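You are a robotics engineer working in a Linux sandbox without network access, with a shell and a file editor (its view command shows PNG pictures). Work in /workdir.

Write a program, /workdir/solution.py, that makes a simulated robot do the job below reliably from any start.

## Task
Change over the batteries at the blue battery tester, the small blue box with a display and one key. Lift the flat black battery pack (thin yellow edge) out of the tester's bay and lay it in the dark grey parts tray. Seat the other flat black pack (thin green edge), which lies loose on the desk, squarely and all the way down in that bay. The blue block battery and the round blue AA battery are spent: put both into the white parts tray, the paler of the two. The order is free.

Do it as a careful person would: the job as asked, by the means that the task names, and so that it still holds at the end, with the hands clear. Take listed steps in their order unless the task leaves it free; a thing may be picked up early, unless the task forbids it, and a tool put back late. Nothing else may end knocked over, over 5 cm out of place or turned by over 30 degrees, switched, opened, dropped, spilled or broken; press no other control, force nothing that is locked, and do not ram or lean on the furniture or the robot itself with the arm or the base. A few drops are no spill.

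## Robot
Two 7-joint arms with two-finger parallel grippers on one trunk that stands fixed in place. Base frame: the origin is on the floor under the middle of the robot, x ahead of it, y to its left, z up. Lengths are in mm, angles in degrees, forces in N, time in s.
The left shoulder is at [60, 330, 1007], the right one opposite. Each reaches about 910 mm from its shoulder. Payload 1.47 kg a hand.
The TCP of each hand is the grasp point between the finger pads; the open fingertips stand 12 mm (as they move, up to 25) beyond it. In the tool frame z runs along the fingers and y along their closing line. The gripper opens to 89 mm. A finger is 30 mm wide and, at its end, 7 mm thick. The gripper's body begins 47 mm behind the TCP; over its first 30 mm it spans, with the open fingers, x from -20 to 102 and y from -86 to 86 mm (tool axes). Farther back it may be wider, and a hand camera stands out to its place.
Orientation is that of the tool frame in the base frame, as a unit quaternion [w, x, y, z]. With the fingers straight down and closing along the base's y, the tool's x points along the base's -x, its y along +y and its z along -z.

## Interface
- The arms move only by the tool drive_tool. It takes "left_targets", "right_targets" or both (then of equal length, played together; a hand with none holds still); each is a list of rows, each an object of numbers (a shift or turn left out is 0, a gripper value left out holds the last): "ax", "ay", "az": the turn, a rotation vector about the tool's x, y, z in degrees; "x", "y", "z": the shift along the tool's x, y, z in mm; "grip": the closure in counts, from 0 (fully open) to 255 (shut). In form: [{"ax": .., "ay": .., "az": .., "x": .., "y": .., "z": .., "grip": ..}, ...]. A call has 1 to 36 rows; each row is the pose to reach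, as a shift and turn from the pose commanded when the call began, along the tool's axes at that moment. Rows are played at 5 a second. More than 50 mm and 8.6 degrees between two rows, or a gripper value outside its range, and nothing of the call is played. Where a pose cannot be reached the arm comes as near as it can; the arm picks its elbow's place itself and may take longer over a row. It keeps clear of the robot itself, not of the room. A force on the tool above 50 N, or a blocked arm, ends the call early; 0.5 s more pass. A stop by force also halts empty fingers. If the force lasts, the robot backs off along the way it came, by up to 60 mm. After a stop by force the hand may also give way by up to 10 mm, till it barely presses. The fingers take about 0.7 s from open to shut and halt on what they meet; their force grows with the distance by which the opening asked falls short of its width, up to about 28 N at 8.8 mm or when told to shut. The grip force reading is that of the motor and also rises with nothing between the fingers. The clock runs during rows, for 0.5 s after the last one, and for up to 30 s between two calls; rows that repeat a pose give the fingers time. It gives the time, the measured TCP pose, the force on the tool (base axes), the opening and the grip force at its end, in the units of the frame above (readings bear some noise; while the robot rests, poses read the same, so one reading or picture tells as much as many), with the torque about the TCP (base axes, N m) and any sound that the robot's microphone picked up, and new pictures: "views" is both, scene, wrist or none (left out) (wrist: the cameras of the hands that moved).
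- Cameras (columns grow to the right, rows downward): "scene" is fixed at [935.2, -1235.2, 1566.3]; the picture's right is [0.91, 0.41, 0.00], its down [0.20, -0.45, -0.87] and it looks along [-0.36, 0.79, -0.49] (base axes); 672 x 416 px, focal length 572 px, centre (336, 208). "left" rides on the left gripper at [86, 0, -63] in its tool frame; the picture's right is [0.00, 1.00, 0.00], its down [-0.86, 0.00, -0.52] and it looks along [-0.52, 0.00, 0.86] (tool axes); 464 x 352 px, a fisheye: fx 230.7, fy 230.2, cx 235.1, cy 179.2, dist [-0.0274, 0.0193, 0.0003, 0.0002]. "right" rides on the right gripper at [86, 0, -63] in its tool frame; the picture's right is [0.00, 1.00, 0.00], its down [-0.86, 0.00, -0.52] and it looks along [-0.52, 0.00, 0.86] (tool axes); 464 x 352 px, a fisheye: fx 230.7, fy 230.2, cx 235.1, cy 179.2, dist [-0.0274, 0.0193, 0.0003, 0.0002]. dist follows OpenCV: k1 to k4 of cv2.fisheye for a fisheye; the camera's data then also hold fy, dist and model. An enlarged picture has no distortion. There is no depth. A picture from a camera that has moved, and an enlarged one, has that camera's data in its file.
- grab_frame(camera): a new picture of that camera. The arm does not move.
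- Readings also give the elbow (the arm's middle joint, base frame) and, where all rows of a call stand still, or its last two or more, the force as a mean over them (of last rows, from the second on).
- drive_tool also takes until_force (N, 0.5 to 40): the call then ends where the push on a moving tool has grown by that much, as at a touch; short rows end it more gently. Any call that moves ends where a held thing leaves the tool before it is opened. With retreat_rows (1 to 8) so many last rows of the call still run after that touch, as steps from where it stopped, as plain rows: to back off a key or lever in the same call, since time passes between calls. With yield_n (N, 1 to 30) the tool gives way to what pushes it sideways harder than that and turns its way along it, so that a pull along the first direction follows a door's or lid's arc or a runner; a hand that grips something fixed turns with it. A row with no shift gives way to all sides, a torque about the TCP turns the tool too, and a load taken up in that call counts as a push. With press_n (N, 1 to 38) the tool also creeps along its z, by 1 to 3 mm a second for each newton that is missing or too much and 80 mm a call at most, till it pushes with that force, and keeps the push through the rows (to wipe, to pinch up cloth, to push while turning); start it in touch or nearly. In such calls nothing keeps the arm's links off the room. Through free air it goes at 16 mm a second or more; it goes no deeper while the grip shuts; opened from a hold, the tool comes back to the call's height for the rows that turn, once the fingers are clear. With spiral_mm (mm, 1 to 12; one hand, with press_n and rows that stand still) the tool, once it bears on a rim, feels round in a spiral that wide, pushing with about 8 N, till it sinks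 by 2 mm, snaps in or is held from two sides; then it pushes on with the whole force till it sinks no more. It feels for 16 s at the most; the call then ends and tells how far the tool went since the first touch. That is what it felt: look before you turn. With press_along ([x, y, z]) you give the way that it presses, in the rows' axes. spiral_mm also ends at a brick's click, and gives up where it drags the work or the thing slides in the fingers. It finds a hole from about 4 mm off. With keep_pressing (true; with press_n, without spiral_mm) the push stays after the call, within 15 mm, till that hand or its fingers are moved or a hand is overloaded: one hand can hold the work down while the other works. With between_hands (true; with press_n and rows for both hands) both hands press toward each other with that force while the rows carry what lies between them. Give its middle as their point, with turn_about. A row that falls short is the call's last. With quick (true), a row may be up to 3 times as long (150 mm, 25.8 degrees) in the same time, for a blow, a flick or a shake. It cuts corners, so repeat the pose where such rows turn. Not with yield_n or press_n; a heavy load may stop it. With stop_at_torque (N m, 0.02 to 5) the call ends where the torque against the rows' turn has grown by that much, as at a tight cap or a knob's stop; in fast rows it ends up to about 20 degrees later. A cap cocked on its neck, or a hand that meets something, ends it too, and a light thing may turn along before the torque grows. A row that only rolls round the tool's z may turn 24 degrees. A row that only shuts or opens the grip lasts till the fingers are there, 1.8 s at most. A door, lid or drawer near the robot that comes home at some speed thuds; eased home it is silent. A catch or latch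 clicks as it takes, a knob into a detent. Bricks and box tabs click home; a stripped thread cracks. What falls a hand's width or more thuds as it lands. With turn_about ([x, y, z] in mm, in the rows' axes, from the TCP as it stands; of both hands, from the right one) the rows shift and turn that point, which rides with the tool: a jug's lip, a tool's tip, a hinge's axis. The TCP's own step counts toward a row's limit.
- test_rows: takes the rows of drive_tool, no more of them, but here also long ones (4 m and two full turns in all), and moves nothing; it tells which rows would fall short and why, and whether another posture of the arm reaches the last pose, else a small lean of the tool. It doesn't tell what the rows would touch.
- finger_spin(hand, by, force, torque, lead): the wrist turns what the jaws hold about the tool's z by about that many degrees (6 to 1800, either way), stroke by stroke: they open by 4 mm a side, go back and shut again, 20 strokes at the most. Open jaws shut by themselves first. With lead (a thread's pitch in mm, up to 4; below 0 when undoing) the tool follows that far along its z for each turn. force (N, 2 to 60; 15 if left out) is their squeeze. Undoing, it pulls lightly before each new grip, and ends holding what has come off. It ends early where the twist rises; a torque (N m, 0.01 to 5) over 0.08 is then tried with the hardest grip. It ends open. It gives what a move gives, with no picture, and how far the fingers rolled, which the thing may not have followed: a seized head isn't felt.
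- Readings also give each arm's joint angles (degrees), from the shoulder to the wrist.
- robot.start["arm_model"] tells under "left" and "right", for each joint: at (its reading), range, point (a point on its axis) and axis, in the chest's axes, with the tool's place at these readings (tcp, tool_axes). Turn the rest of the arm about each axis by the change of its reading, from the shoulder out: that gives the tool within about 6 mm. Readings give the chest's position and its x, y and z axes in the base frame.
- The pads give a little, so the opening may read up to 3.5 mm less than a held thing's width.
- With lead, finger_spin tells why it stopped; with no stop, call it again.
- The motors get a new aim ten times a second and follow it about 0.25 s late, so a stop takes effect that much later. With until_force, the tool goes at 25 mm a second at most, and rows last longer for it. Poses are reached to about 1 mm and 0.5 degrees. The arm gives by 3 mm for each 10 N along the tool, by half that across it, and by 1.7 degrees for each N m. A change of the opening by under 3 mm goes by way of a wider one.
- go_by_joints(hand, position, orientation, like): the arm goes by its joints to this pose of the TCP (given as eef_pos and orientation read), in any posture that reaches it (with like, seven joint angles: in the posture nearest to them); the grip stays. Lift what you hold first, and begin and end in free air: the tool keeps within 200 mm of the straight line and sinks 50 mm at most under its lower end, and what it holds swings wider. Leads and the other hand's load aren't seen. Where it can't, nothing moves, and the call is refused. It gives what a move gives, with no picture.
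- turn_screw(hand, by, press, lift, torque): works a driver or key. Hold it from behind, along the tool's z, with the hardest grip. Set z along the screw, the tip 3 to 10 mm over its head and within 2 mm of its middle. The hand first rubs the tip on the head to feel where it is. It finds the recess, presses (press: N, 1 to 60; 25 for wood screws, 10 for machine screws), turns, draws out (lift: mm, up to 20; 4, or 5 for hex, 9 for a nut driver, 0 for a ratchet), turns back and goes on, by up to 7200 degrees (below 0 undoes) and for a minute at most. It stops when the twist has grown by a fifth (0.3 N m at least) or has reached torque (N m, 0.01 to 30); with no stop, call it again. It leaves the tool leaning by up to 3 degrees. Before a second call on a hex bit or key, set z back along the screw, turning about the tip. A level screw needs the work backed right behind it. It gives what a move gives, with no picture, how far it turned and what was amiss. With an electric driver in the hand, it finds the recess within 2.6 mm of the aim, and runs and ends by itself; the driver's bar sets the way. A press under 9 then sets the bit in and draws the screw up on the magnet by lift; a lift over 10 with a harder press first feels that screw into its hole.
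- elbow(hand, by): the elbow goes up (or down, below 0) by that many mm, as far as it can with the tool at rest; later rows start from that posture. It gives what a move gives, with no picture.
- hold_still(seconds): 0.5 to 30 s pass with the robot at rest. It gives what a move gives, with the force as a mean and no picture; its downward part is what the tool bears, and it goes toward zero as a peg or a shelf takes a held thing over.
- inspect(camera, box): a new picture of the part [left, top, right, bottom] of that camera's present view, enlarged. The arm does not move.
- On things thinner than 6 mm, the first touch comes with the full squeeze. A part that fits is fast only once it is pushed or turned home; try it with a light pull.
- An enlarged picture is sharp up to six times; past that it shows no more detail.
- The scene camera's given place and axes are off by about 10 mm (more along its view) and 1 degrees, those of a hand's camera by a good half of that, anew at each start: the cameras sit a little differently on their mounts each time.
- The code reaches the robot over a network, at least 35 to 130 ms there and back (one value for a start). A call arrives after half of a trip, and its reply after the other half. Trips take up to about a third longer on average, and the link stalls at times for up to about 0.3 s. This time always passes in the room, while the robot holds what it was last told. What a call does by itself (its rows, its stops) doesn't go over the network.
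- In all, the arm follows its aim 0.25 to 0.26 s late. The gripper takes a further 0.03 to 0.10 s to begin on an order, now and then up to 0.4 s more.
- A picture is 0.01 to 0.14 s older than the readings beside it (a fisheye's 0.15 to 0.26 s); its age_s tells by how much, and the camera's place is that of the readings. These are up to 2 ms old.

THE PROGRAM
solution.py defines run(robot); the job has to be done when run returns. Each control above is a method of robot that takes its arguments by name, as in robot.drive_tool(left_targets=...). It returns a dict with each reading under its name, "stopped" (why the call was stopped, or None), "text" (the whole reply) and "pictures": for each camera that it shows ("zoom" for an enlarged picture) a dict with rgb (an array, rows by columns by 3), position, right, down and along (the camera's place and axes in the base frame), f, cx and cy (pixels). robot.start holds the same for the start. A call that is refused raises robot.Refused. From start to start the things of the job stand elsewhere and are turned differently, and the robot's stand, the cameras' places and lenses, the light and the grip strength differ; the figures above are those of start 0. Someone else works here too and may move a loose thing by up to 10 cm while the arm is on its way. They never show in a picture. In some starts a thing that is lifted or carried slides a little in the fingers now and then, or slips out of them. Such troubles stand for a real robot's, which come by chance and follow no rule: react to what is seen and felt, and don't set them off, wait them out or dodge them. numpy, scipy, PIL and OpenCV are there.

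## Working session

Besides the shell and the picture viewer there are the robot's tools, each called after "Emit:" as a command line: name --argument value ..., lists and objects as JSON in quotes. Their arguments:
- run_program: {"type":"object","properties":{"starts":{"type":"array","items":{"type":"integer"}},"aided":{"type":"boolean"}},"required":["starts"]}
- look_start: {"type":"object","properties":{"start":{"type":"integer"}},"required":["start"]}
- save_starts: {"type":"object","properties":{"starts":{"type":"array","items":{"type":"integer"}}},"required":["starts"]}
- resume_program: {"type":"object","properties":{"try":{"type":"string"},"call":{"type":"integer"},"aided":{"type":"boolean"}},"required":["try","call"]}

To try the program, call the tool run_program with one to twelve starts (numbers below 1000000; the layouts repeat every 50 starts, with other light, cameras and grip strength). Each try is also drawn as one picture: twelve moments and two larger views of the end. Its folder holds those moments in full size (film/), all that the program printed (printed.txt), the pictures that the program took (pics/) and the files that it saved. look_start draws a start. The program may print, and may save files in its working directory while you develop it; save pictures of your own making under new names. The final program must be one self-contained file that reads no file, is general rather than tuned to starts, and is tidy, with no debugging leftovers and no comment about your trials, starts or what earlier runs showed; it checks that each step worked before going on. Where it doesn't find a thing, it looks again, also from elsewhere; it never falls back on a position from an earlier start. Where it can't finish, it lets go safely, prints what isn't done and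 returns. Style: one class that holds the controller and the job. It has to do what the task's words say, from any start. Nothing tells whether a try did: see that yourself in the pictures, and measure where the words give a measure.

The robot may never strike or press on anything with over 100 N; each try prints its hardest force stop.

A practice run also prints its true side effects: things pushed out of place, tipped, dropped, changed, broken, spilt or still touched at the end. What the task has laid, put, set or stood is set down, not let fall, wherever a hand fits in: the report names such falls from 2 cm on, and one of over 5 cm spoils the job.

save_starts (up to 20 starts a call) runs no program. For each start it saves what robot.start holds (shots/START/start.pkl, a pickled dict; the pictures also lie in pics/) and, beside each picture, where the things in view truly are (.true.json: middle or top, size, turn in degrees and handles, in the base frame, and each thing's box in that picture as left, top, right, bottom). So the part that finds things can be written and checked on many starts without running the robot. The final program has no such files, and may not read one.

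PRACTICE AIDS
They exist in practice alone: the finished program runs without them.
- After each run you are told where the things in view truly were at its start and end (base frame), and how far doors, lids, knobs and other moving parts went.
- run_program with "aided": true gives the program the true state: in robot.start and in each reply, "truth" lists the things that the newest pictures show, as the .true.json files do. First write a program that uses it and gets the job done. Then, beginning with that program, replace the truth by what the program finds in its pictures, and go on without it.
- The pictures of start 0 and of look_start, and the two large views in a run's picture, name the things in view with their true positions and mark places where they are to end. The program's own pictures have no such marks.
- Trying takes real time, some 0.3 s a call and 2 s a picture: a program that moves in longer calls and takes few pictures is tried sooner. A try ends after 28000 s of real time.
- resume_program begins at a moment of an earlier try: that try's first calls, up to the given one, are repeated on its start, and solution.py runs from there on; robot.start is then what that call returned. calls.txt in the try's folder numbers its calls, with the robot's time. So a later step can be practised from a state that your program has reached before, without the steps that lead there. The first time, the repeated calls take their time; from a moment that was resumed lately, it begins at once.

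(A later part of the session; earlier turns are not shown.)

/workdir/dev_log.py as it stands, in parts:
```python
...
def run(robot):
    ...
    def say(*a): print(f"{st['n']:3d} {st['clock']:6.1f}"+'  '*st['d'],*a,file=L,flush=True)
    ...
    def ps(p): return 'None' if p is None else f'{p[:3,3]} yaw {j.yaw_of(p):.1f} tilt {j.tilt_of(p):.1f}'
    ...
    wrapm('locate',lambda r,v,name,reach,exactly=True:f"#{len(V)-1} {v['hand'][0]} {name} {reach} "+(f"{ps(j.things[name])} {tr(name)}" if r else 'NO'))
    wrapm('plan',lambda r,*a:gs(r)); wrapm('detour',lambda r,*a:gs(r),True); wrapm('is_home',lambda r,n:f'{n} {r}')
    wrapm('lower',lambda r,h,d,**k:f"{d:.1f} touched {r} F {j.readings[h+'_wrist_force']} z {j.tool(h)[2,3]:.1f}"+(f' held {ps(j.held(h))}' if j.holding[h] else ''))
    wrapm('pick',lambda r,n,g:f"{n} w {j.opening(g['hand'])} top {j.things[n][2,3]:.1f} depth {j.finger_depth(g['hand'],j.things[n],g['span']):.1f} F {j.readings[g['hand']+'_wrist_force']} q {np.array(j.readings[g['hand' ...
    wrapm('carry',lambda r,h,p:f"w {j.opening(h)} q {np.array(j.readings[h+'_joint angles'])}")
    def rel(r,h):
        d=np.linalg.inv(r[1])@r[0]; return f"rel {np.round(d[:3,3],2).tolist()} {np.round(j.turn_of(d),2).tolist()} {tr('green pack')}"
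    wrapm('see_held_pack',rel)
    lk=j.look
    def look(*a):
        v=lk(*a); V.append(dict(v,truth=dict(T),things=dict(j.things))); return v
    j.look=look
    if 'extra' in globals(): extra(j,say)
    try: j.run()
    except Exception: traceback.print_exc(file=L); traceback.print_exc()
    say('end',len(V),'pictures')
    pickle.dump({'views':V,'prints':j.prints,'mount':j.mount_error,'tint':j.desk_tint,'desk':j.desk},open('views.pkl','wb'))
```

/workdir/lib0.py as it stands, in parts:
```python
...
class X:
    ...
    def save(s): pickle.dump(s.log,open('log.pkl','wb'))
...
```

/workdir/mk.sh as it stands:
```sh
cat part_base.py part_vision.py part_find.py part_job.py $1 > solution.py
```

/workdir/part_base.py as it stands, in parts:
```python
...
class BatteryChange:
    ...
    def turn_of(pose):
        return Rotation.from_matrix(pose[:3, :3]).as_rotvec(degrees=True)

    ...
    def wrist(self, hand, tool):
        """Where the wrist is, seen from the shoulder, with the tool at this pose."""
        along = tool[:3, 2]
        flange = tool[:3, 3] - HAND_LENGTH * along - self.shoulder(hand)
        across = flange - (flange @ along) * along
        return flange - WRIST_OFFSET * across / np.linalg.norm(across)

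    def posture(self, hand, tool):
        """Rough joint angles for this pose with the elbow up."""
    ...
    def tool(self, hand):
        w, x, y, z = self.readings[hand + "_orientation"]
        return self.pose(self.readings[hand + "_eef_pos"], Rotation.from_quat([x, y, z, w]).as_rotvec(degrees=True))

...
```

Emit:
run_program --starts '[510,511,512,513,514,515,516,517,518,519]'

```text
start 510: the program ran to its end; ended at 338 s after 263 calls; force stops 0; side effects: none; picture: runs/027_start510/film.png
truly, at the start (base frame, mm): yellow-edged battery pack middle [782.0, -100.0, 767.0], turned -90.0 degrees; grey parts tray top [560.0, -160.0, 751.0], turned -53.0 degrees; green-edged battery pack middle [522.0, -316.0, 753.0], turned -131.0 degrees; battery tester bay top [782.0, -100.0, 764.0], turned -90.0 degrees; block battery middle [666.0, 200.0, 759.0], turned -90.0 degrees; white parts tray top [582.0, 38.0, 751.0], turned -82.0 degrees; aa battery middle [691.0, 93.0, 757.0], turned -19.0 degrees; parts tray middle [560.0, -160.0, 758.0], turned -53.0 degrees; parts tray middle [582.0, 38.0, 758.0], turned -82.0 degrees; test key middle [745.0, -124.0, 768.0], slid to -0.0 (shut 0.0, open 2.0)
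truly, at the end (base frame, mm): yellow-edged battery pack middle [558.0, -162.0, 755.0], turned 139.0 degrees; grey parts tray top [560.0, -160.0, 751.0], turned -53.0 degrees; green-edged battery pack middle [783.0, -101.0, 767.0], turned -90.0 degrees; battery tester bay top [783.0, -101.0, 764.0], turned -90.0 degrees; block battery middle [578.0, 56.0, 760.0], turned -83.0 degrees; white parts tray top [582.0, 38.0, 751.0], turned -82.0 degrees; aa battery middle [585.0, 18.0, 759.0], turned 8.0 degrees
truly, parts that move: test key slides from 0 (shut) to 2 (open) mm: -0 at the start, -0 to -0 on the way, -0 at the end; tweezer leg turns from 0 (shut) to 4 (open) degrees: -0 at the start, -0 to -0 on the way, -0 at the end; swivel cap turns from 0 (shut) to 360 (open) degrees: -0 at the start, -0 to -0 on the way, -0 at the end; thumb stick turns from 0 (shut) to 20 (open) degrees: 0 at the start, 0 to 0 on the way, 0 at the end; flex contact pad turns from 0 (shut) to 50 (open) degrees: 2.1 at the start, 2.1 to 2.1 on the way, 2.1 at the end; thumb stick turns from 0 (shut) to 20 (open) degrees: 0 at the start, 0 to 0 on the way, 0 at the end; thumb stick turns from 0 (shut) to 20 (open) degrees: 0 at the start, 0 to 0 on the way, 0 at the end; ribbon cable turns from 0 (shut) to 50 (open) degrees: 0.1 at the start, 0.1 to 0.1 on the way, 0.1 at the end
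Done: all four batteries are seen in their places.

start 511: the program ran to its end; ended at 281 s after 234 calls; force stops 0; side effects: none; picture: runs/027_start511/film.png
truly, at the start (base frame, mm): yellow-edged battery pack middle [782.0, -50.0, 767.0], turned -90.0 degrees; grey parts tray top [673.0, -199.0, 751.0], turned -153.0 degrees; green-edged battery pack middle [615.0, 64.0, 753.0], turned 36.0 degrees; battery tester bay top [782.0, -50.0, 764.0], turned -90.0 degrees; block battery middle [666.0, 250.0, 759.0], turned -90.0 degrees; white parts tray top [587.0, 361.0, 751.0], turned 128.0 degrees; aa battery middle [668.0, -27.0, 757.0], turned -50.0 degrees; parts tray middle [673.0, -199.0, 758.0], turned -153.0 degrees; test key middle [745.0, -74.0, 768.0], slid to -0.0 (shut 0.0, open 2.0); parts tray middle [587.0, 361.0, 758.0], turned 128.0 degrees; battery tester middle [770.0, -50.0, 759.0], turned -90.0 degrees; red circuit board middle [765.0, -270.0, 753.0], turned -90.0 degrees
truly, at the end (base frame, mm): yellow-edged battery pack middle [675.0, -201.0, 755.0], turned -152.0 degrees; grey parts tray top [673.0, -199.0, 751.0], turned -153.0 degrees; green-edged battery pack middle [780.0, -53.0, 767.0], turned -91.0 degrees; battery tester bay top [780.0, -53.0, 764.0], turned -91.0 degrees; block battery middle [598.0, 343.0, 760.0], turned -53.0 degrees; white parts tray top [587.0, 361.0, 751.0], turned 128.0 degrees; aa battery middle [576.0, 374.0, 759.0], turned 37.0 degrees; parts tray middle [587.0, 361.0, 758.0], turned 128.0 degrees
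truly, parts that move: test key slides from 0 (shut) to 2 (open) mm: -0 at the start, -0 to -0 on the way, -0 at the end; tweezer leg turns from 0 (shut) to 4 (open) degrees: -0 at the start, -0 to -0 on the way, -0 at the end; swivel cap turns from 0 (shut) to 360 (open) degrees: -0 at the start, -0 to -0 on the way, -0 at the end; thumb stick turns from 0 (shut) to 20 (open) degrees: 0 at the start, 0 to 0 on the way, 0 at the end; ribbon cable turns from 0 (shut) to 50 (open) degrees: 0.1 at the start, 0.1 to 0.1 on the way, 0.1 at the end; ribbon loop turns from 0 (shut) to 50 (open) degrees: -0 at the start, -0 to -0 on the way, -0 at the end; flex contact pad turns from 0 (shut) to 50 (open) degrees: 2.1 at the start, 2.1 to 2.1 on the way, 2.1 at the end; thumb stick turns from 0 (shut) to 20 (open) degrees: 0 at the start, 0 to 0 on the way, 0 at the end
Done: all four batteries are seen in their places.

start 512: the program ran to its end; ended at 292 s after 238 calls; force stops 0; side effects: none; picture: runs/027_start512/film.png
truly, at the start (base frame, mm): yellow-edged battery pack middle [732.0, -100.0, 767.0], turned -90.0 degrees; grey parts tray top [489.0, -399.0, 751.0], turned 57.0 degrees; green-edged battery pack middle [448.0, 16.0, 753.0], turned 105.0 degrees; battery tester bay top [732.0, -100.0, 764.0], turned -90.0 degrees; block battery middle [616.0, 200.0, 759.0], turned -90.0 degrees; white parts tray top [619.0, 329.0, 751.0], turned 70.0 degrees; aa battery middle [633.0, -23.0, 757.0], turned 3.0 degrees; test key middle [695.0, -124.0, 768.0], slid to -0.0 (shut 0.0, open 2.0); parts tray middle [489.0, -399.0, 758.0], turned 57.0 degrees; battery tester middle [720.0, -100.0, 759.0], turned -90.0 degrees; red circuit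 board middle [715.0, -320.0, 753.0], turned -90.0 degrees; antistatic brush middle [698.0, -424.0, 758.0], turned -82.0 degrees; pair of tweezers middle [732.0, 51.0, 755.0], turned -134.0 degrees; tweezer leg middle [728.0, 38.0, 755.0], turned to -0.0 degrees (shut 0.0, open 4.0); inner frame middle [793.0, 57.0, 757.0], turned -123.0 degrees
truly, at the end (base frame, mm): yellow-edged battery pack middle [488.0, -399.0, 755.0], turned 45.0 degrees; grey parts tray top [489.0, -399.0, 751.0], turned 57.0 degrees; green-edged battery pack middle [734.0, -100.0, 767.0], turned -90.0 degrees; battery tester bay top [734.0, -99.0, 764.0], turned -90.0 degrees; block battery middle [612.0, 311.0, 760.0], turned -110.0 degrees; white parts tray top [619.0, 329.0, 751.0], turned 70.0 degrees; aa battery middle [627.0, 346.0, 759.0], turned -20.0 degrees; parts tray middle [489.0, -399.0, 758.0], turned 57.0 degrees; parts tray middle [619.0, 329.0, 758.0], turned 70.0 degrees; antistatic brush middle [698.0, -424.0, 758.0], turned -82.0 degrees
truly, parts that move: test key slides from 0 (shut) to 2 (open) mm: -0 at the start, -0 to -0 on the way, -0 at the end; tweezer leg turns from 0 (shut) to 4 (open) degrees: -0 at the start, -0 to -0 on the way, -0 at the end; swivel cap turns from 0 (shut) to 360 (open) degrees: -0 at the start, -0 to -0 on the way, -0 at the end; flex contact pad turns from 0 (shut) to 50 (open) degrees: 2.1 at the start, 2.1 to 2.1 on the way, 2.1 at the end; ribbon loop turns from 0 (shut) to 50 (open) degrees: -0 at the start, -0 to -0 on the way, -0 at the end; heat key slides from 0 (shut) to 2 (open) mm: -0 at the start, -0 to -0 on the way, -0 at the end; thumb stick turns from 0 (shut) to 20 (open) degrees: 0 at the start, 0 to 0 on the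 way, 0 at the end; ribbon cable turns from 0 (shut) to 50 (open) degrees: 0.1 at the start, 0.1 to 0.1 on the way, 0.1 at the end
Done: all four batteries are seen in their places.

start 513: the program ran to its end; ended at 280 s after 225 calls; force stops 0; side effects: none; picture: runs/027_start513/film.png
truly, at the start (base frame, mm): yellow-edged battery pack middle [782.0, -100.0, 767.0], turned -90.0 degrees; grey parts tray top [544.0, -211.0, 751.0], turned -159.0 degrees; green-edged battery pack middle [694.0, 92.0, 753.0], turned -60.0 degrees; battery tester bay top [782.0, -100.0, 764.0], turned -90.0 degrees; block battery middle [666.0, 200.0, 759.0], turned -90.0 degrees; white parts tray top [584.0, 321.0, 751.0], turned -174.0 degrees; aa battery middle [655.0, -24.0, 757.0], turned 74.0 degrees; parts tray middle [544.0, -211.0, 758.0], turned -159.0 degrees; parts tray middle [584.0, 321.0, 758.0], turned -174.0 degrees; test key middle [745.0, -124.0, 768.0], slid to -0.0 (shut 0.0, open 2.0)
truly, at the end (base frame, mm): yellow-edged battery pack middle [544.0, -211.0, 755.0], turned 21.0 degrees; grey parts tray top [544.0, -211.0, 751.0], turned -159.0 degrees; green-edged battery pack middle [783.0, -99.0, 767.0], turned -90.0 degrees; battery tester bay top [783.0, -100.0, 764.0], turned -90.0 degrees; block battery middle [603.0, 326.0, 760.0], turned -173.0 degrees; white parts tray top [584.0, 321.0, 751.0], turned -174.0 degrees; aa battery middle [568.0, 319.0, 759.0], turned 96.0 degrees; parts tray middle [584.0, 321.0, 758.0], turned -174.0 degrees; parts tray middle [544.0, -211.0, 758.0], turned -159.0 degrees
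truly, parts that move: test key slides from 0 (shut) to 2 (open) mm: -0 at the start, -0 to -0 on the way, -0 at the end; tweezer leg turns from 0 (shut) to 4 (open) degrees: -0 at the start, -0 to -0 on the way, -0 at the end; swivel cap turns from 0 (shut) to 360 (open) degrees: -0 at the start, -0 to -0 on the way, -0 at the end; heat key slides from 0 (shut) to 2 (open) mm: -0 at the start, -0 to -0 on the way, -0 at the end; thumb stick turns from 0 (shut) to 20 (open) degrees: 0 at the start, 0 to 0 on the way, 0 at the end; ribbon cable turns from 0 (shut) to 50 (open) degrees: 0.1 at the start, 0.1 to 0.1 on the way, 0.1 at the end; ribbon loop turns from 0 (shut) to 50 (open) degrees: -0 at the start, -0 to -0 on the way, -0 at the end; flex contact pad turns from 0 (shut) to 50 (open) degrees: 2.1 at the start, 2.1 to 2.1 on the way, 2.1 at the end
Done: all four batteries are seen in their places.

start 514: the program ran to its end; ended at 306 s after 246 calls; force stops 0; side effects: none; picture: runs/027_start514/film.png
truly, at the start (base frame, mm): yellow-edged battery pack middle [732.0, -100.0, 767.0], turned -90.0 degrees; grey parts tray top [468.0, -312.0, 751.0], turned 12.0 degrees; green-edged battery pack middle [465.0, -56.0, 753.0], turned -103.0 degrees; battery tester bay top [732.0, -100.0, 764.0], turned -90.0 degrees; block battery middle [616.0, 200.0, 759.0], turned -90.0 degrees; white parts tray top [588.0, 290.0, 751.0], turned 31.0 degrees; aa battery middle [646.0, 17.0, 757.0], turned -90.0 degrees; parts tray middle [468.0, -312.0, 758.0], turned 12.0 degrees; parts tray middle [588.0, 290.0, 758.0], turned 31.0 degrees; test key middle [695.0, -124.0, 768.0], slid to -0.0 (shut 0.0, open 2.0); thumb stick middle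 [726.0, 226.0, 781.0], turned to 0.0 degrees (shut 0.0, open 20.0); battery tester middle [720.0, -100.0, 759.0], turned -90.0 degrees; ribbon cable middle [754.0, 204.0, 773.0], turned to 0.1 degrees (shut 0.0, open 50.0); ribbon loop middle [771.0, 194.0, 776.0], turned to -0.0 degrees (shut 0.0, open 50.0); pair of tweezers middle [732.0, 51.0, 755.0], turned -134.0 degrees; opened gamepad middle [766.0, 232.0, 764.0], turned -90.0 degrees
truly, at the end (base frame, mm): yellow-edged battery pack middle [468.0, -312.0, 755.0], turned 12.0 degrees; grey parts tray top [468.0, -312.0, 751.0], turned 12.0 degrees; green-edged battery pack middle [734.0, -100.0, 767.0], turned -90.0 degrees; battery tester bay top [733.0, -99.0, 764.0], turned -90.0 degrees; block battery middle [603.0, 305.0, 760.0], turned -149.0 degrees; white parts tray top [588.0, 290.0, 751.0], turned 31.0 degrees; aa battery middle [566.0, 276.0, 759.0], turned -59.0 degrees; parts tray middle [468.0, -312.0, 758.0], turned 12.0 degrees; parts tray middle [588.0, 290.0, 758.0], turned 31.0 degrees; antistatic brush middle [698.0, -424.0, 758.0], turned -82.0 degrees
truly, parts that move: test key slides from 0 (shut) to 2 (open) mm: -0 at the start, -0 to -0 on the way, -0 at the end; thumb stick turns from 0 (shut) to 20 (open) degrees: 0 at the start, 0 to 0 on the way, 0 at the end; ribbon cable turns from 0 (shut) to 50 (open) degrees: 0.1 at the start, 0.1 to 0.1 on the way, 0.1 at the end; ribbon loop turns from 0 (shut) to 50 (open) degrees: -0 at the start, -0 to -0 on the way, -0 at the end; tweezer leg turns from 0 (shut) to 4 (open) degrees: -0 at the start, -0 to -0 on the way, -0 at the end; swivel cap turns from 0 (shut) to 360 (open) degrees: -0 at the start, -0 to -0 on the way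, -0 at the end; flex contact pad turns from 0 (shut) to 50 (open) degrees: 2.1 at the start, 2.1 to 2.1 on the way, 2.1 at the end; thumb stick turns from 0 (shut) to 20 (open) degrees: 0 at the start, 0 to 0 on the way, 0 at the end
Done: all four batteries are seen in their places.

start 515: the program ran to its end; ended at 507 s after 369 calls; force stops 0; side effects: none; picture: runs/027_start515/film.png
truly, at the start (base frame, mm): yellow-edged battery pack middle [832.0, -100.0, 767.0], turned -90.0 degrees; grey parts tray top [549.0, -192.0, 751.0], turned -95.0 degrees; green-edged battery pack middle [553.0, 90.0, 753.0], turned 47.0 degrees; battery tester bay top [832.0, -100.0, 764.0], turned -90.0 degrees; block battery middle [716.0, 200.0, 759.0], turned -90.0 degrees; white parts tray top [570.0, 301.0, 751.0], turned 100.0 degrees; aa battery middle [759.0, 17.0, 757.0], turned -78.0 degrees; parts tray middle [570.0, 301.0, 758.0], turned 100.0 degrees; parts tray middle [549.0, -192.0, 758.0], turned -95.0 degrees; thumb stick middle [826.0, 227.0, 781.0], turned to 0.0 degrees (shut 0.0, open 20.0); test key middle [795.0, -124.0, 768.0], slid to -0.0 (shut 0.0, open 2.0)
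truly, at the end (base frame, mm): yellow-edged battery pack middle [548.0, -192.0, 755.0], turned -97.0 degrees; grey parts tray top [548.0, -192.0, 751.0], turned -95.0 degrees; green-edged battery pack middle [832.0, -102.0, 767.0], turned -90.0 degrees; battery tester bay top [832.0, -101.0, 764.0], turned -90.0 degrees; block battery middle [572.0, 281.0, 760.0], turned -79.0 degrees; white parts tray top [570.0, 301.0, 751.0], turned 101.0 degrees; aa battery middle [562.0, 325.0, 759.0], turned 10.0 degrees; parts tray middle [570.0, 301.0, 758.0], turned 101.0 degrees
truly, parts that move: thumb stick turns from 0 (shut) to 20 (open) degrees: 0 at the start, 0 to 0 on the way, 0 at the end; test key slides from 0 (shut) to 2 (open) mm: -0 at the start, -0 to -0 on the way, -0 at the end; tweezer leg turns from 0 (shut) to 4 (open) degrees: -0 at the start, -0 to -0 on the way, -0 at the end; swivel cap turns from 0 (shut) to 360 (open) degrees: -0 at the start, -0 to -0 on the way, -0 at the end; ribbon cable turns from 0 (shut) to 50 (open) degrees: 0.1 at the start, 0.1 to 0.1 on the way, 0.1 at the end; ribbon loop turns from 0 (shut) to 50 (open) degrees: -0 at the start, -0 to -0 on the way, -0 at the end; flex contact pad turns from 0 (shut) to 50 (open) degrees: 2.1 at the start, 2.1 to 2.1 on the way, 2.1 at the end; thumb stick turns from 0 (shut) to 20 (open) degrees: 0 at the start, 0 to 0 on the way, 0 at the end
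AA battery: the fingers have missed it
yellow pack: stopped in row 14 (right hand): the held thing left the tool; the commanded pose is now the measured one
yellow pack: stopped in row 7 (right hand): the held thing left the tool; the commanded pose is now the measured one
yellow pack: stopped in row 9 (right hand): the held thing left the tool; the commanded pose is now the measured one
green pack: the right arm fell short
green pack: stopped in row 19 (right hand): the held thing left the tool; the commanded pose is now the measured one
Done: all four batteries are seen in their places.

start 516: the program ran to its end; ended at 569 s after 430 calls; force stops 0; side effects: none; picture: runs/027_start516/film.png
truly, at the start (base frame, mm): yellow-edged battery pack middle [782.0, -100.0, 767.0], turned -90.0 degrees; grey parts tray top [595.0, -261.0, 751.0], turned -130.0 degrees; green-edged battery pack middle [666.0, -69.0, 753.0], turned -148.0 degrees; battery tester bay top [782.0, -100.0, 764.0], turned -90.0 degrees; block battery middle [666.0, 200.0, 759.0], turned -90.0 degrees; white parts tray top [511.0, 46.0, 751.0], turned 140.0 degrees; aa battery middle [654.0, 68.0, 757.0], turned -162.0 degrees; parts tray middle [595.0, -261.0, 758.0], turned -130.0 degrees; parts tray middle [511.0, 46.0, 758.0], turned 140.0 degrees; test key middle [745.0, -124.0, 768.0], slid to -0.0 (shut 0.0, open 2.0); red circuit board middle [765.0, -320.0, 753.0], turned -90.0 degrees; battery tester middle [770.0, -100.0, 759.0], turned -90.0 degrees; antistatic brush middle [748.0, -424.0, 758.0], turned -82.0 degrees; tweezer leg middle [778.0, 38.0, 755.0], turned to -0.0 degrees (shut 0.0, open 4.0); pair of tweezers middle [782.0, 51.0, 755.0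], turned -134.0 degrees; thumb stick middle [776.0, 226.0, 781.0], turned to 0.0 degrees (shut 0.0, open 20.0)
truly, at the end (base frame, mm): yellow-edged battery pack middle [594.0, -261.0, 755.0], turned 50.0 degrees; grey parts tray top [595.0, -261.0, 751.0], turned -130.0 degrees; green-edged battery pack middle [782.0, -100.0, 767.0], turned -90.0 degrees; battery tester bay top [783.0, -100.0, 764.0], turned -90.0 degrees; block battery middle [526.0, 31.0, 760.0], turned -40.0 degrees; white parts tray top [511.0, 46.0, 751.0], turned 140.0 degrees; aa battery middle [495.0, 60.0, 759.0], turned 50.0 degrees; parts tray middle [595.0, -261.0, 758.0], turned -130.0 degrees
truly, parts that move: test key slides from 0 (shut) to 2 (open) mm: -0 at the start, -0 to -0 on the way, -0 at the end; tweezer leg turns from 0 (shut) to 4 (open) degrees: -0 at the start, -0 to -0 on the way, -0 at the end; thumb stick turns from 0 (shut) to 20 (open) degrees: 0 at the start, 0 to 0 on the way, 0 at the end; heat key slides from 0 (shut) to 2 (open) mm: -0 at the start, -0 to -0 on the way, -0 at the end; swivel cap turns from 0 (shut) to 360 (open) degrees: -0 at the start, -0 to -0 on the way, -0 at the end; thumb stick turns from 0 (shut) to 20 (open) degrees: 0 at the start, 0 to 0 on the way, 0 at the end; ribbon loop turns from 0 (shut) to 50 (open) degrees: -0 at the start, -0 to -0 on the way, -0 at the end; flex contact pad turns from 0 (shut) to 50 (open) degrees: 2.1 at the start, 2.1 to 2.1 on the way, 2.1 at the end
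AA battery: the fingers have missed it
AA battery: the white tray has been moved
AA battery: the white tray has been moved
AA battery: the white tray has been moved
AA battery: the white tray has been moved
AA battery: the white tray has been moved
Done: all four batteries are seen in their places.

start 517: the program ran to its end; ended at 1072 s after 834 calls; force stops 0; side effects: none; picture: runs/027_start517/film.png
truly, at the start (base frame, mm): yellow-edged battery pack middle [732.0, -150.0, 767.0], turned -90.0 degrees; grey parts tray top [524.0, -163.0, 751.0], turned -9.0 degrees; green-edged battery pack middle [433.0, 17.0, 753.0], turned 117.0 degrees; battery tester bay top [732.0, -150.0, 764.0], turned -90.0 degrees; block battery middle [616.0, 150.0, 759.0], turned -90.0 degrees; white parts tray top [563.0, 315.0, 751.0], turned 32.0 degrees; aa battery middle [628.0, -39.0, 757.0], turned 69.0 degrees; parts tray middle [524.0, -163.0, 758.0], turned -9.0 degrees; test key middle [695.0, -174.0, 768.0], slid to -0.0 (shut 0.0, open 2.0); red circuit board middle [715.0, -370.0, 753.0], turned -90.0 degrees; battery tester middle [720.0, -150.0, 759.0], turned -90.0 degrees; parts tray middle [563.0, 315.0, 758.0], turned 32.0 degrees; antistatic brush middle [698.0, -474.0, 758.0], turned -82.0 degrees; thumb stick middle [726.0, 176.0, 781.0], turned to 0.0 degrees (shut 0.0, open 20.0); pair of tweezers middle [732.0, 1.0, 755.0], turned -134.0 degrees; tweezer leg middle [728.0, -12.0, 755.0], turned to -0.0 degrees (shut 0.0, open 4.0)
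truly, at the end (base frame, mm): yellow-edged battery pack middle [546.0, -153.0, 755.0], turned -15.0 degrees; grey parts tray top [522.0, -168.0, 751.0], turned -15.0 degrees; green-edged battery pack middle [732.0, -151.0, 767.0], turned -90.0 degrees; battery tester bay top [733.0, -151.0, 764.0], turned -90.0 degrees; block battery middle [578.0, 326.0, 760.0], turned -148.0 degrees; white parts tray top [563.0, 315.0, 751.0], turned 32.0 degrees; aa battery middle [539.0, 300.0, 759.0], turned 123.0 degrees; parts tray middle [563.0, 315.0, 758.0], turned 32.0 degrees; antistatic brush middle [698.0, -474.0, 758.0], turned -82.0 degrees; cordless soldering iron middle [728.0, 617.0, 762.0], turned -90.0 degrees
truly, parts that move: test key slides from 0 (shut) to 2 (open) mm: -0 at the start, -0 to -0 on the way, -0 at the end; thumb stick turns from 0 (shut) to 20 (open) degrees: 0 at the start, 0 to 0 on the way, 0 at the end; tweezer leg turns from 0 (shut) to 4 (open) degrees: -0 at the start, -0 to -0 on the way, -0 at the end; swivel cap turns from 0 (shut) to 360 (open) degrees: -0 at the start, -0 to -0 on the way, -0 at the end; flex contact pad turns from 0 (shut) to 50 (open) degrees: 2.1 at the start, 2.1 to 2.1 on the way, 2.1 at the end; thumb stick turns from 0 (shut) to 20 (open) degrees: 0 at the start, 0 to 0 on the way, 0 at the end; ribbon cable turns from 0 (shut) to 50 (open) degrees: 0.1 at the start, 0.1 to 0.1 on the way, 0.1 at the end; ribbon loop turns from 0 (shut) to 50 (open) degrees: -0 at the start, -0 to -0 on the way, -0 at the end
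block battery: it is no longer where it was
yellow pack: stopped in row 12 (right hand): the held thing left the tool; the commanded pose is now the measured one
yellow pack: the fingers met something beside it
yellow pack: the fingers met something beside it
yellow pack: the fingers met something beside it
yellow pack: the fingers met something beside it
yellow pack: the fingers met something beside it
green pack: stopped in row 12 (right hand): the held thing left the tool; the commanded pose is now the measured one
green pack: stopped in row 7 (right hand): the held thing left the tool; the commanded pose is now the measured one
yellow pack: the fingers met something beside it
yellow pack: the fingers met something beside it
yellow pack: the grey tray has been moved
yellow pack: the grey tray is no longer where it was
yellow pack: the grey tray is no longer where it was
yellow pack: the grey tray is no longer where it was
yellow pack: the grey tray is no longer where it was
yellow pack: the grey tray is no longer where it was
yellow pack: the grey tray is no longer where it was
yellow pack: the grey tray is no longer where it was
yellow pack: the grey tray is no longer where it was
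yellow pack: the grey tray is no longer where it was
Not done: the yellow pack is not seen in the grey tray.

start 518: the program ran to its end; ended at 292 s after 237 calls; force stops 0; side effects: none; picture: runs/027_start518/film.png
truly, at the start (base frame, mm): yellow-edged battery pack middle [732.0, -50.0, 767.0], turned -90.0 degrees; grey parts tray top [489.0, -45.0, 751.0], turned 98.0 degrees; green-edged battery pack middle [539.0, -148.0, 753.0], turned -25.0 degrees; battery tester bay top [732.0, -50.0, 764.0], turned -90.0 degrees; block battery middle [616.0, 250.0, 759.0], turned -90.0 degrees; white parts tray top [483.0, 266.0, 751.0], turned -162.0 degrees; aa battery middle [631.0, 163.0, 757.0], turned 15.0 degrees; parts tray middle [483.0, 266.0, 758.0], turned -162.0 degrees; thumb stick middle [726.0, 277.0, 781.0], turned to 0.0 degrees (shut 0.0, open 20.0); antistatic brush middle [698.0, -374.0, 758.0], turned -82.0 degrees; heat key middle [787.0, -484.0, 770.0], slid to -0.0 (shut 0.0, open 2.0); ribbon loop middle [771.0, 244.0, 776.0], turned to -0.0 degrees (shut 0.0, open 50.0); parts tray middle [489.0, -45.0, 758.0], turned 98.0 degrees; opened gamepad middle [766.0, 282.0, 764.0], turned -90.0 degrees; thumb stick middle [787.0, 308.0, 784.0], turned to 0.0 degrees (shut 0.0, open 20.0)
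truly, at the end (base frame, mm): yellow-edged battery pack middle [489.0, -46.0, 755.0], turned 98.0 degrees; grey parts tray top [489.0, -45.0, 751.0], turned 98.0 degrees; green-edged battery pack middle [734.0, -51.0, 767.0], turned -91.0 degrees; battery tester bay top [733.0, -52.0, 764.0], turned -90.0 degrees; block battery middle [501.0, 274.0, 760.0], turned -162.0 degrees; white parts tray top [483.0, 266.0, 751.0], turned -162.0 degrees; aa battery middle [460.0, 258.0, 759.0], turned -72.0 degrees; parts tray middle [483.0, 266.0, 758.0], turned -162.0 degrees; antistatic brush middle [698.0, -374.0, 758.0], turned -82.0 degrees
truly, parts that move: thumb stick turns from 0 (shut) to 20 (open) degrees: 0 at the start, 0 to 0 on the way, 0 at the end; heat key slides from 0 (shut) to 2 (open) mm: -0 at the start, -0 to -0 on the way, -0 at the end; ribbon loop turns from 0 (shut) to 50 (open) degrees: -0 at the start, -0 to -0 on the way, -0 at the end; thumb stick turns from 0 (shut) to 20 (open) degrees: 0 at the start, 0 to 0 on the way, 0 at the end; test key slides from 0 (shut) to 2 (open) mm: -0 at the start, -0 to -0 on the way, -0 at the end; tweezer leg turns from 0 (shut) to 4 (open) degrees: -0 at the start, -0 to -0 on the way, -0 at the end; swivel cap turns from 0 (shut) to 360 (open) degrees: -0 at the start, -0 to -0 on the way, -0 at the end; thumb stick turns from 0 (shut) to 20 (open) degrees: 0 at the start, 0 to 0 on the way, 0 at the end
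yellow pack: the right arm fell short
Done: all four batteries are seen in their places.

start 519: the program ran to its end; ended at 477 s after 371 calls; force stops 0; side effects: none; picture: runs/027_start519/film.png
truly, at the start (base frame, mm): yellow-edged battery pack middle [782.0, -50.0, 767.0], turned -90.0 degrees; grey parts tray top [510.0, -164.0, 751.0], turned 70.0 degrees; green-edged battery pack middle [680.0, -64.0, 753.0], turned 72.0 degrees; battery tester bay top [782.0, -50.0, 764.0], turned -90.0 degrees; block battery middle [666.0, 250.0, 759.0], turned -90.0 degrees; white parts tray top [550.0, 295.0, 751.0], turned 150.0 degrees; aa battery middle [653.0, 41.0, 757.0], turned -170.0 degrees; parts tray middle [550.0, 295.0, 758.0], turned 150.0 degrees; parts tray middle [510.0, -164.0, 758.0], turned 70.0 degrees; thumb stick middle [776.0, 276.0, 781.0], turned to 0.0 degrees (shut 0.0, open 20.0); test key middle [745.0, -74.0, 768.0], slid to -0.0 (shut 0.0, open 2.0)
truly, at the end (base frame, mm): yellow-edged battery pack middle [525.0, -153.0, 755.0], turned -87.0 degrees; grey parts tray top [511.0, -164.0, 751.0], turned 70.0 degrees; green-edged battery pack middle [783.0, -49.0, 767.0], turned -90.0 degrees; battery tester bay top [782.0, -49.0, 764.0], turned -90.0 degrees; block battery middle [565.0, 284.0, 760.0], turned -31.0 degrees; white parts tray top [550.0, 295.0, 751.0], turned 150.0 degrees; aa battery middle [530.0, 309.0, 759.0], turned -120.0 degrees; parts tray middle [550.0, 295.0, 758.0], turned 150.0 degrees
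truly, parts that move: thumb stick turns from 0 (shut) to 20 (open) degrees: 0 at the start, 0 to 0 on the way, 0 at the end; test key slides from 0 (shut) to 2 (open) mm: -0 at the start, -0 to -0 on the way, -0 at the end; tweezer leg turns from 0 (shut) to 4 (open) degrees: -0 at the start, -0 to -0 on the way, -0 at the end; swivel cap turns from 0 (shut) to 360 (open) degrees: -0 at the start, -0 to -0 on the way, -0 at the end; top pedestal drawer slides from 0 (shut) to 455 (open) mm: 0 at the start, 0 to 0 on the way, 0 at the end; ribbon loop turns from 0 (shut) to 50 (open) degrees: -0 at the start, -0 to -0 on the way, -0 at the end; flex contact pad turns from 0 (shut) to 50 (open) degrees: 2.1 at the start, 2.1 to 2.1 on the way, 2.1 at the end; thumb stick turns from 0 (shut) to 20 (open) degrees: 0 at the start, 0 to 0 on the way, 0 at the end
AA battery: it is no longer where it was
AA battery: stopped in row 9 (left hand): the held thing left the tool; the commanded pose is now the measured one
yellow pack: stopped in row 12 (right hand): the held thing left the tool; the commanded pose is now the measured one
yellow pack: stopped in row 18 (right hand): the held thing left the tool; the commanded pose is now the measured one
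green pack: stopped in row 6 (right hand): the held thing left the tool; the commanded pose is now the measured one
Done: all four batteries are seen in their places.
```

```bash
cd /workdir
cat > pk.py <<'E'
import sys,glob
from PIL import Image, ImageDraw
import numpy as np
run=glob.glob(f'runs/{sys.argv[1]}*')[0]
calls=[l.split() for l in open(run+'/calls.txt')]; ins=[c for c in calls if c[3]=='inspect']; P=sorted(glob.glob(run+'/pics/*_zoom.png'),key=lambda f:int(f.split('/')[-1].split('_')[0]))
ks=[int(a) for a in sys.argv[3:]]; S=int(sys.argv[2]); C=1560//S
if len(ks)==2: ks=list(range(ks[0],ks[1]))
o=Image.new('RGB',(S*min(C,len(ks)),S*((len(ks)+C-1)//C)))
for i,k in enumerate(ks):
    f=np.array(Image.open(P[k]).convert('RGB').resize((S,S)),float); m=Image.fromarray(np.clip(255*(f/np.percentile(f,99.5))**.7,0,255).astype(np.uint8))
    ImageDraw.Draw(m).text((3,3),f'{k} {ins[k][1]}s',fill='yellow'); o.paste(m,(S*(i%C),S*(i//C)))
o.save('v/a.png'); print(len(P),len(ins))
E
python3 pk.py 027_start517 156 46 96
```

```text
253 253
```

View /workdir/v/a.png

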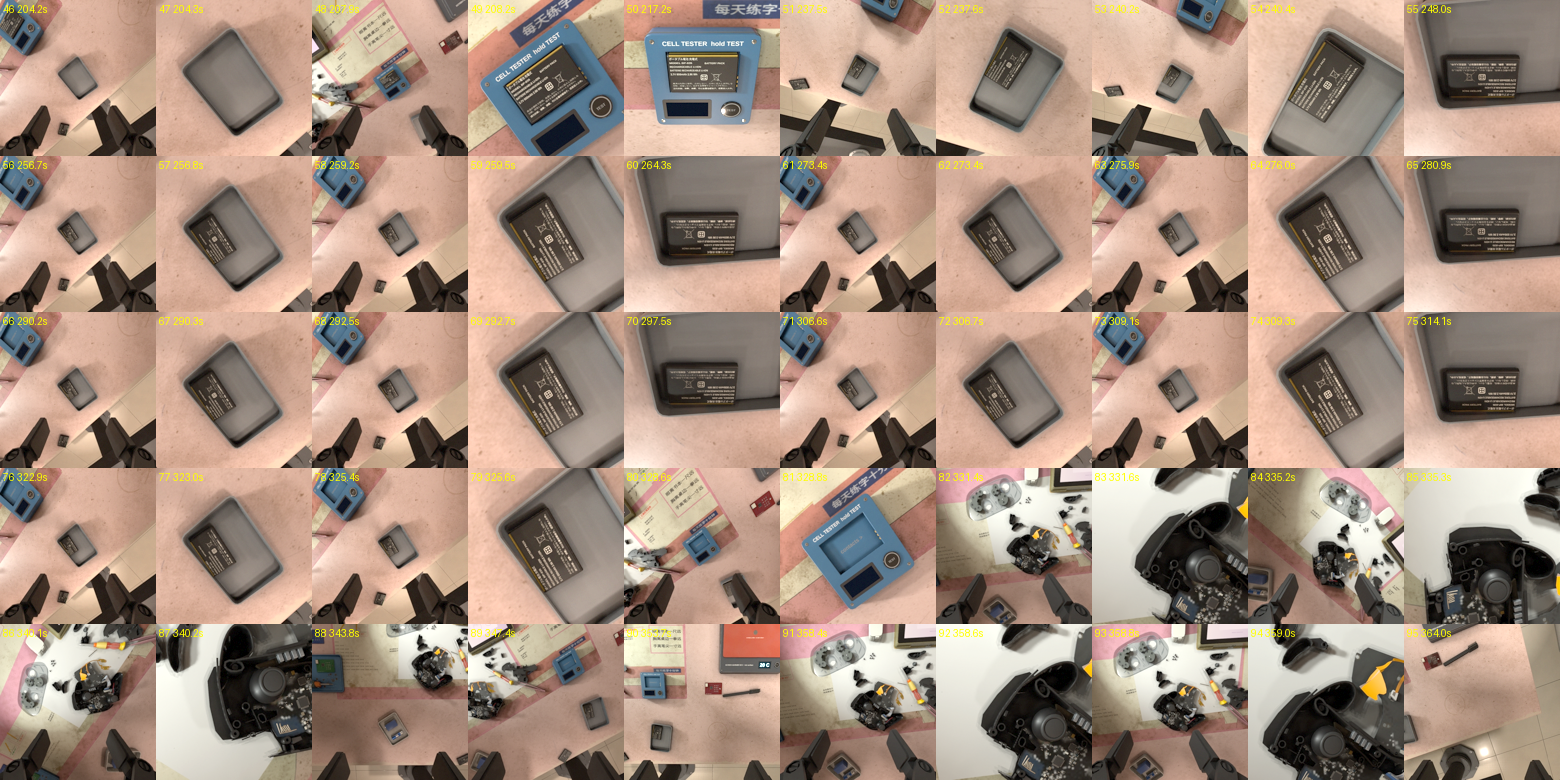

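```bash
cd /workdir && python3 - <<'E'
for r in ('027_start516','027_start517'):
    C=[l.split() for l in open(f'runs/{r}/calls.txt')]; k=-1; out=[]
    for i,c in enumerate(C):
        if c[3]=='inspect':
            k+=1
            if C[i-1][3]=='hold_still' and C[i-2][3]=='drive_tool' and C[i-3][3]=='drive_tool': out.append(k)
    print(r,out)
E
```

```text
027_start516 [26, 41, 48, 55, 62, 69, 80, 90, 106]
027_start517 [31, 41, 118, 148, 150, 152, 159, 166, 168, 170, 177, 179, 202, 209, 211, 218, 225, 232, 234, 241, 243]
```

```bash
cd /workdir && python3 pk.py 027_start516 260 41 42 43 44 45 46 && cp v/a.png v/b.png && python3 pk.py 027_start517 260 150 151 152 153 159 160 && python3 -c "
from PIL import Image
a,b=Image.open('v/b.png'),Image.open('v/a.png'); o=Image.new('RGB',(1560,520)); o.paste(a,(0,0)); o.paste(b,(0,260)); o.save('v/a.png')"
```

```text
135 135
253 253
```

View /workdir/v/a.png

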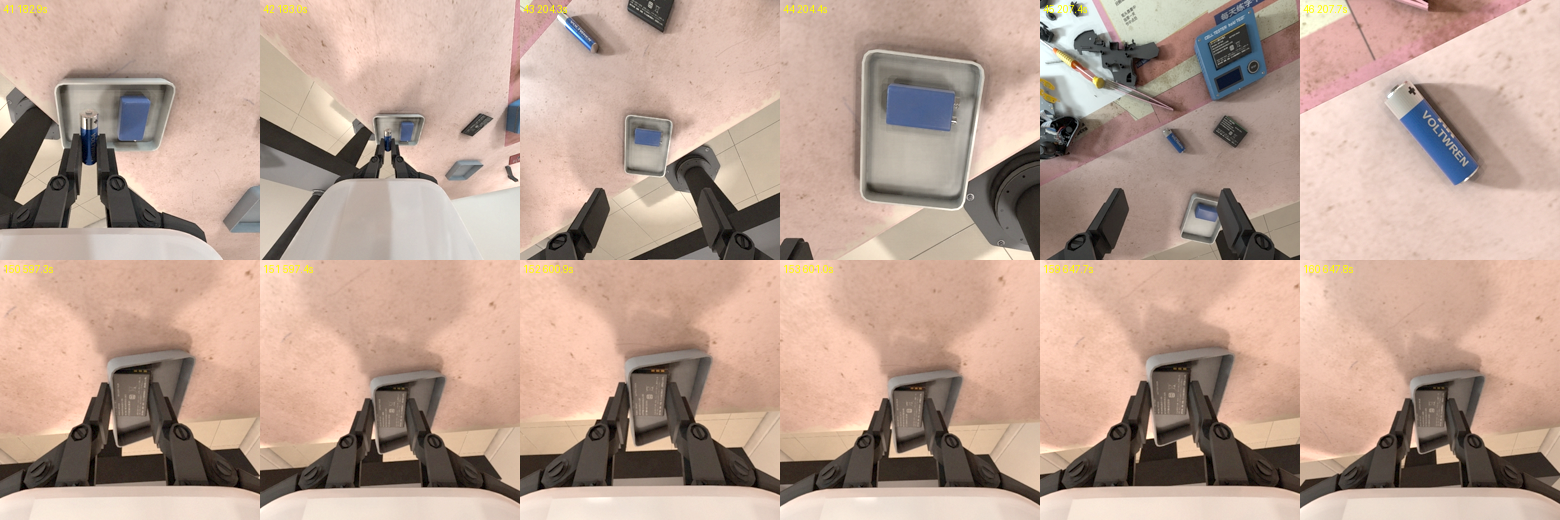

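```bash
cd /workdir
python3 - <<'E'
s=open('/workdir/dev_log.py').read()
s=s.replace("    lk=j.look\n","""    tv=j.travel
    def travel(h,poses,opening=None):
        try: tv(h,poses,opening)
        except RuntimeError as e:
            if 'short' in str(e):
                d=np.linalg.inv(poses[-1])@j.tool(h); say('SHORT',len(poses),d[:3,3],j.turn_of(d),'at',ps(poses[-1]),'q',np.array(j.readings[h+'_joint angles']),'model',np.array(j.posture(h,poses[-1])),'span',round(np.linalg.norm(j.wrist(h,poses[-1]))),j.readings['text'][:400].replace('\\n',' | '))
            raise
    j.travel=travel
    lk=j.look
""")
open('/workdir/dev_log.py','w').write(s)
E
sh mk.sh dev_log.py
```

```text
(no output)
```

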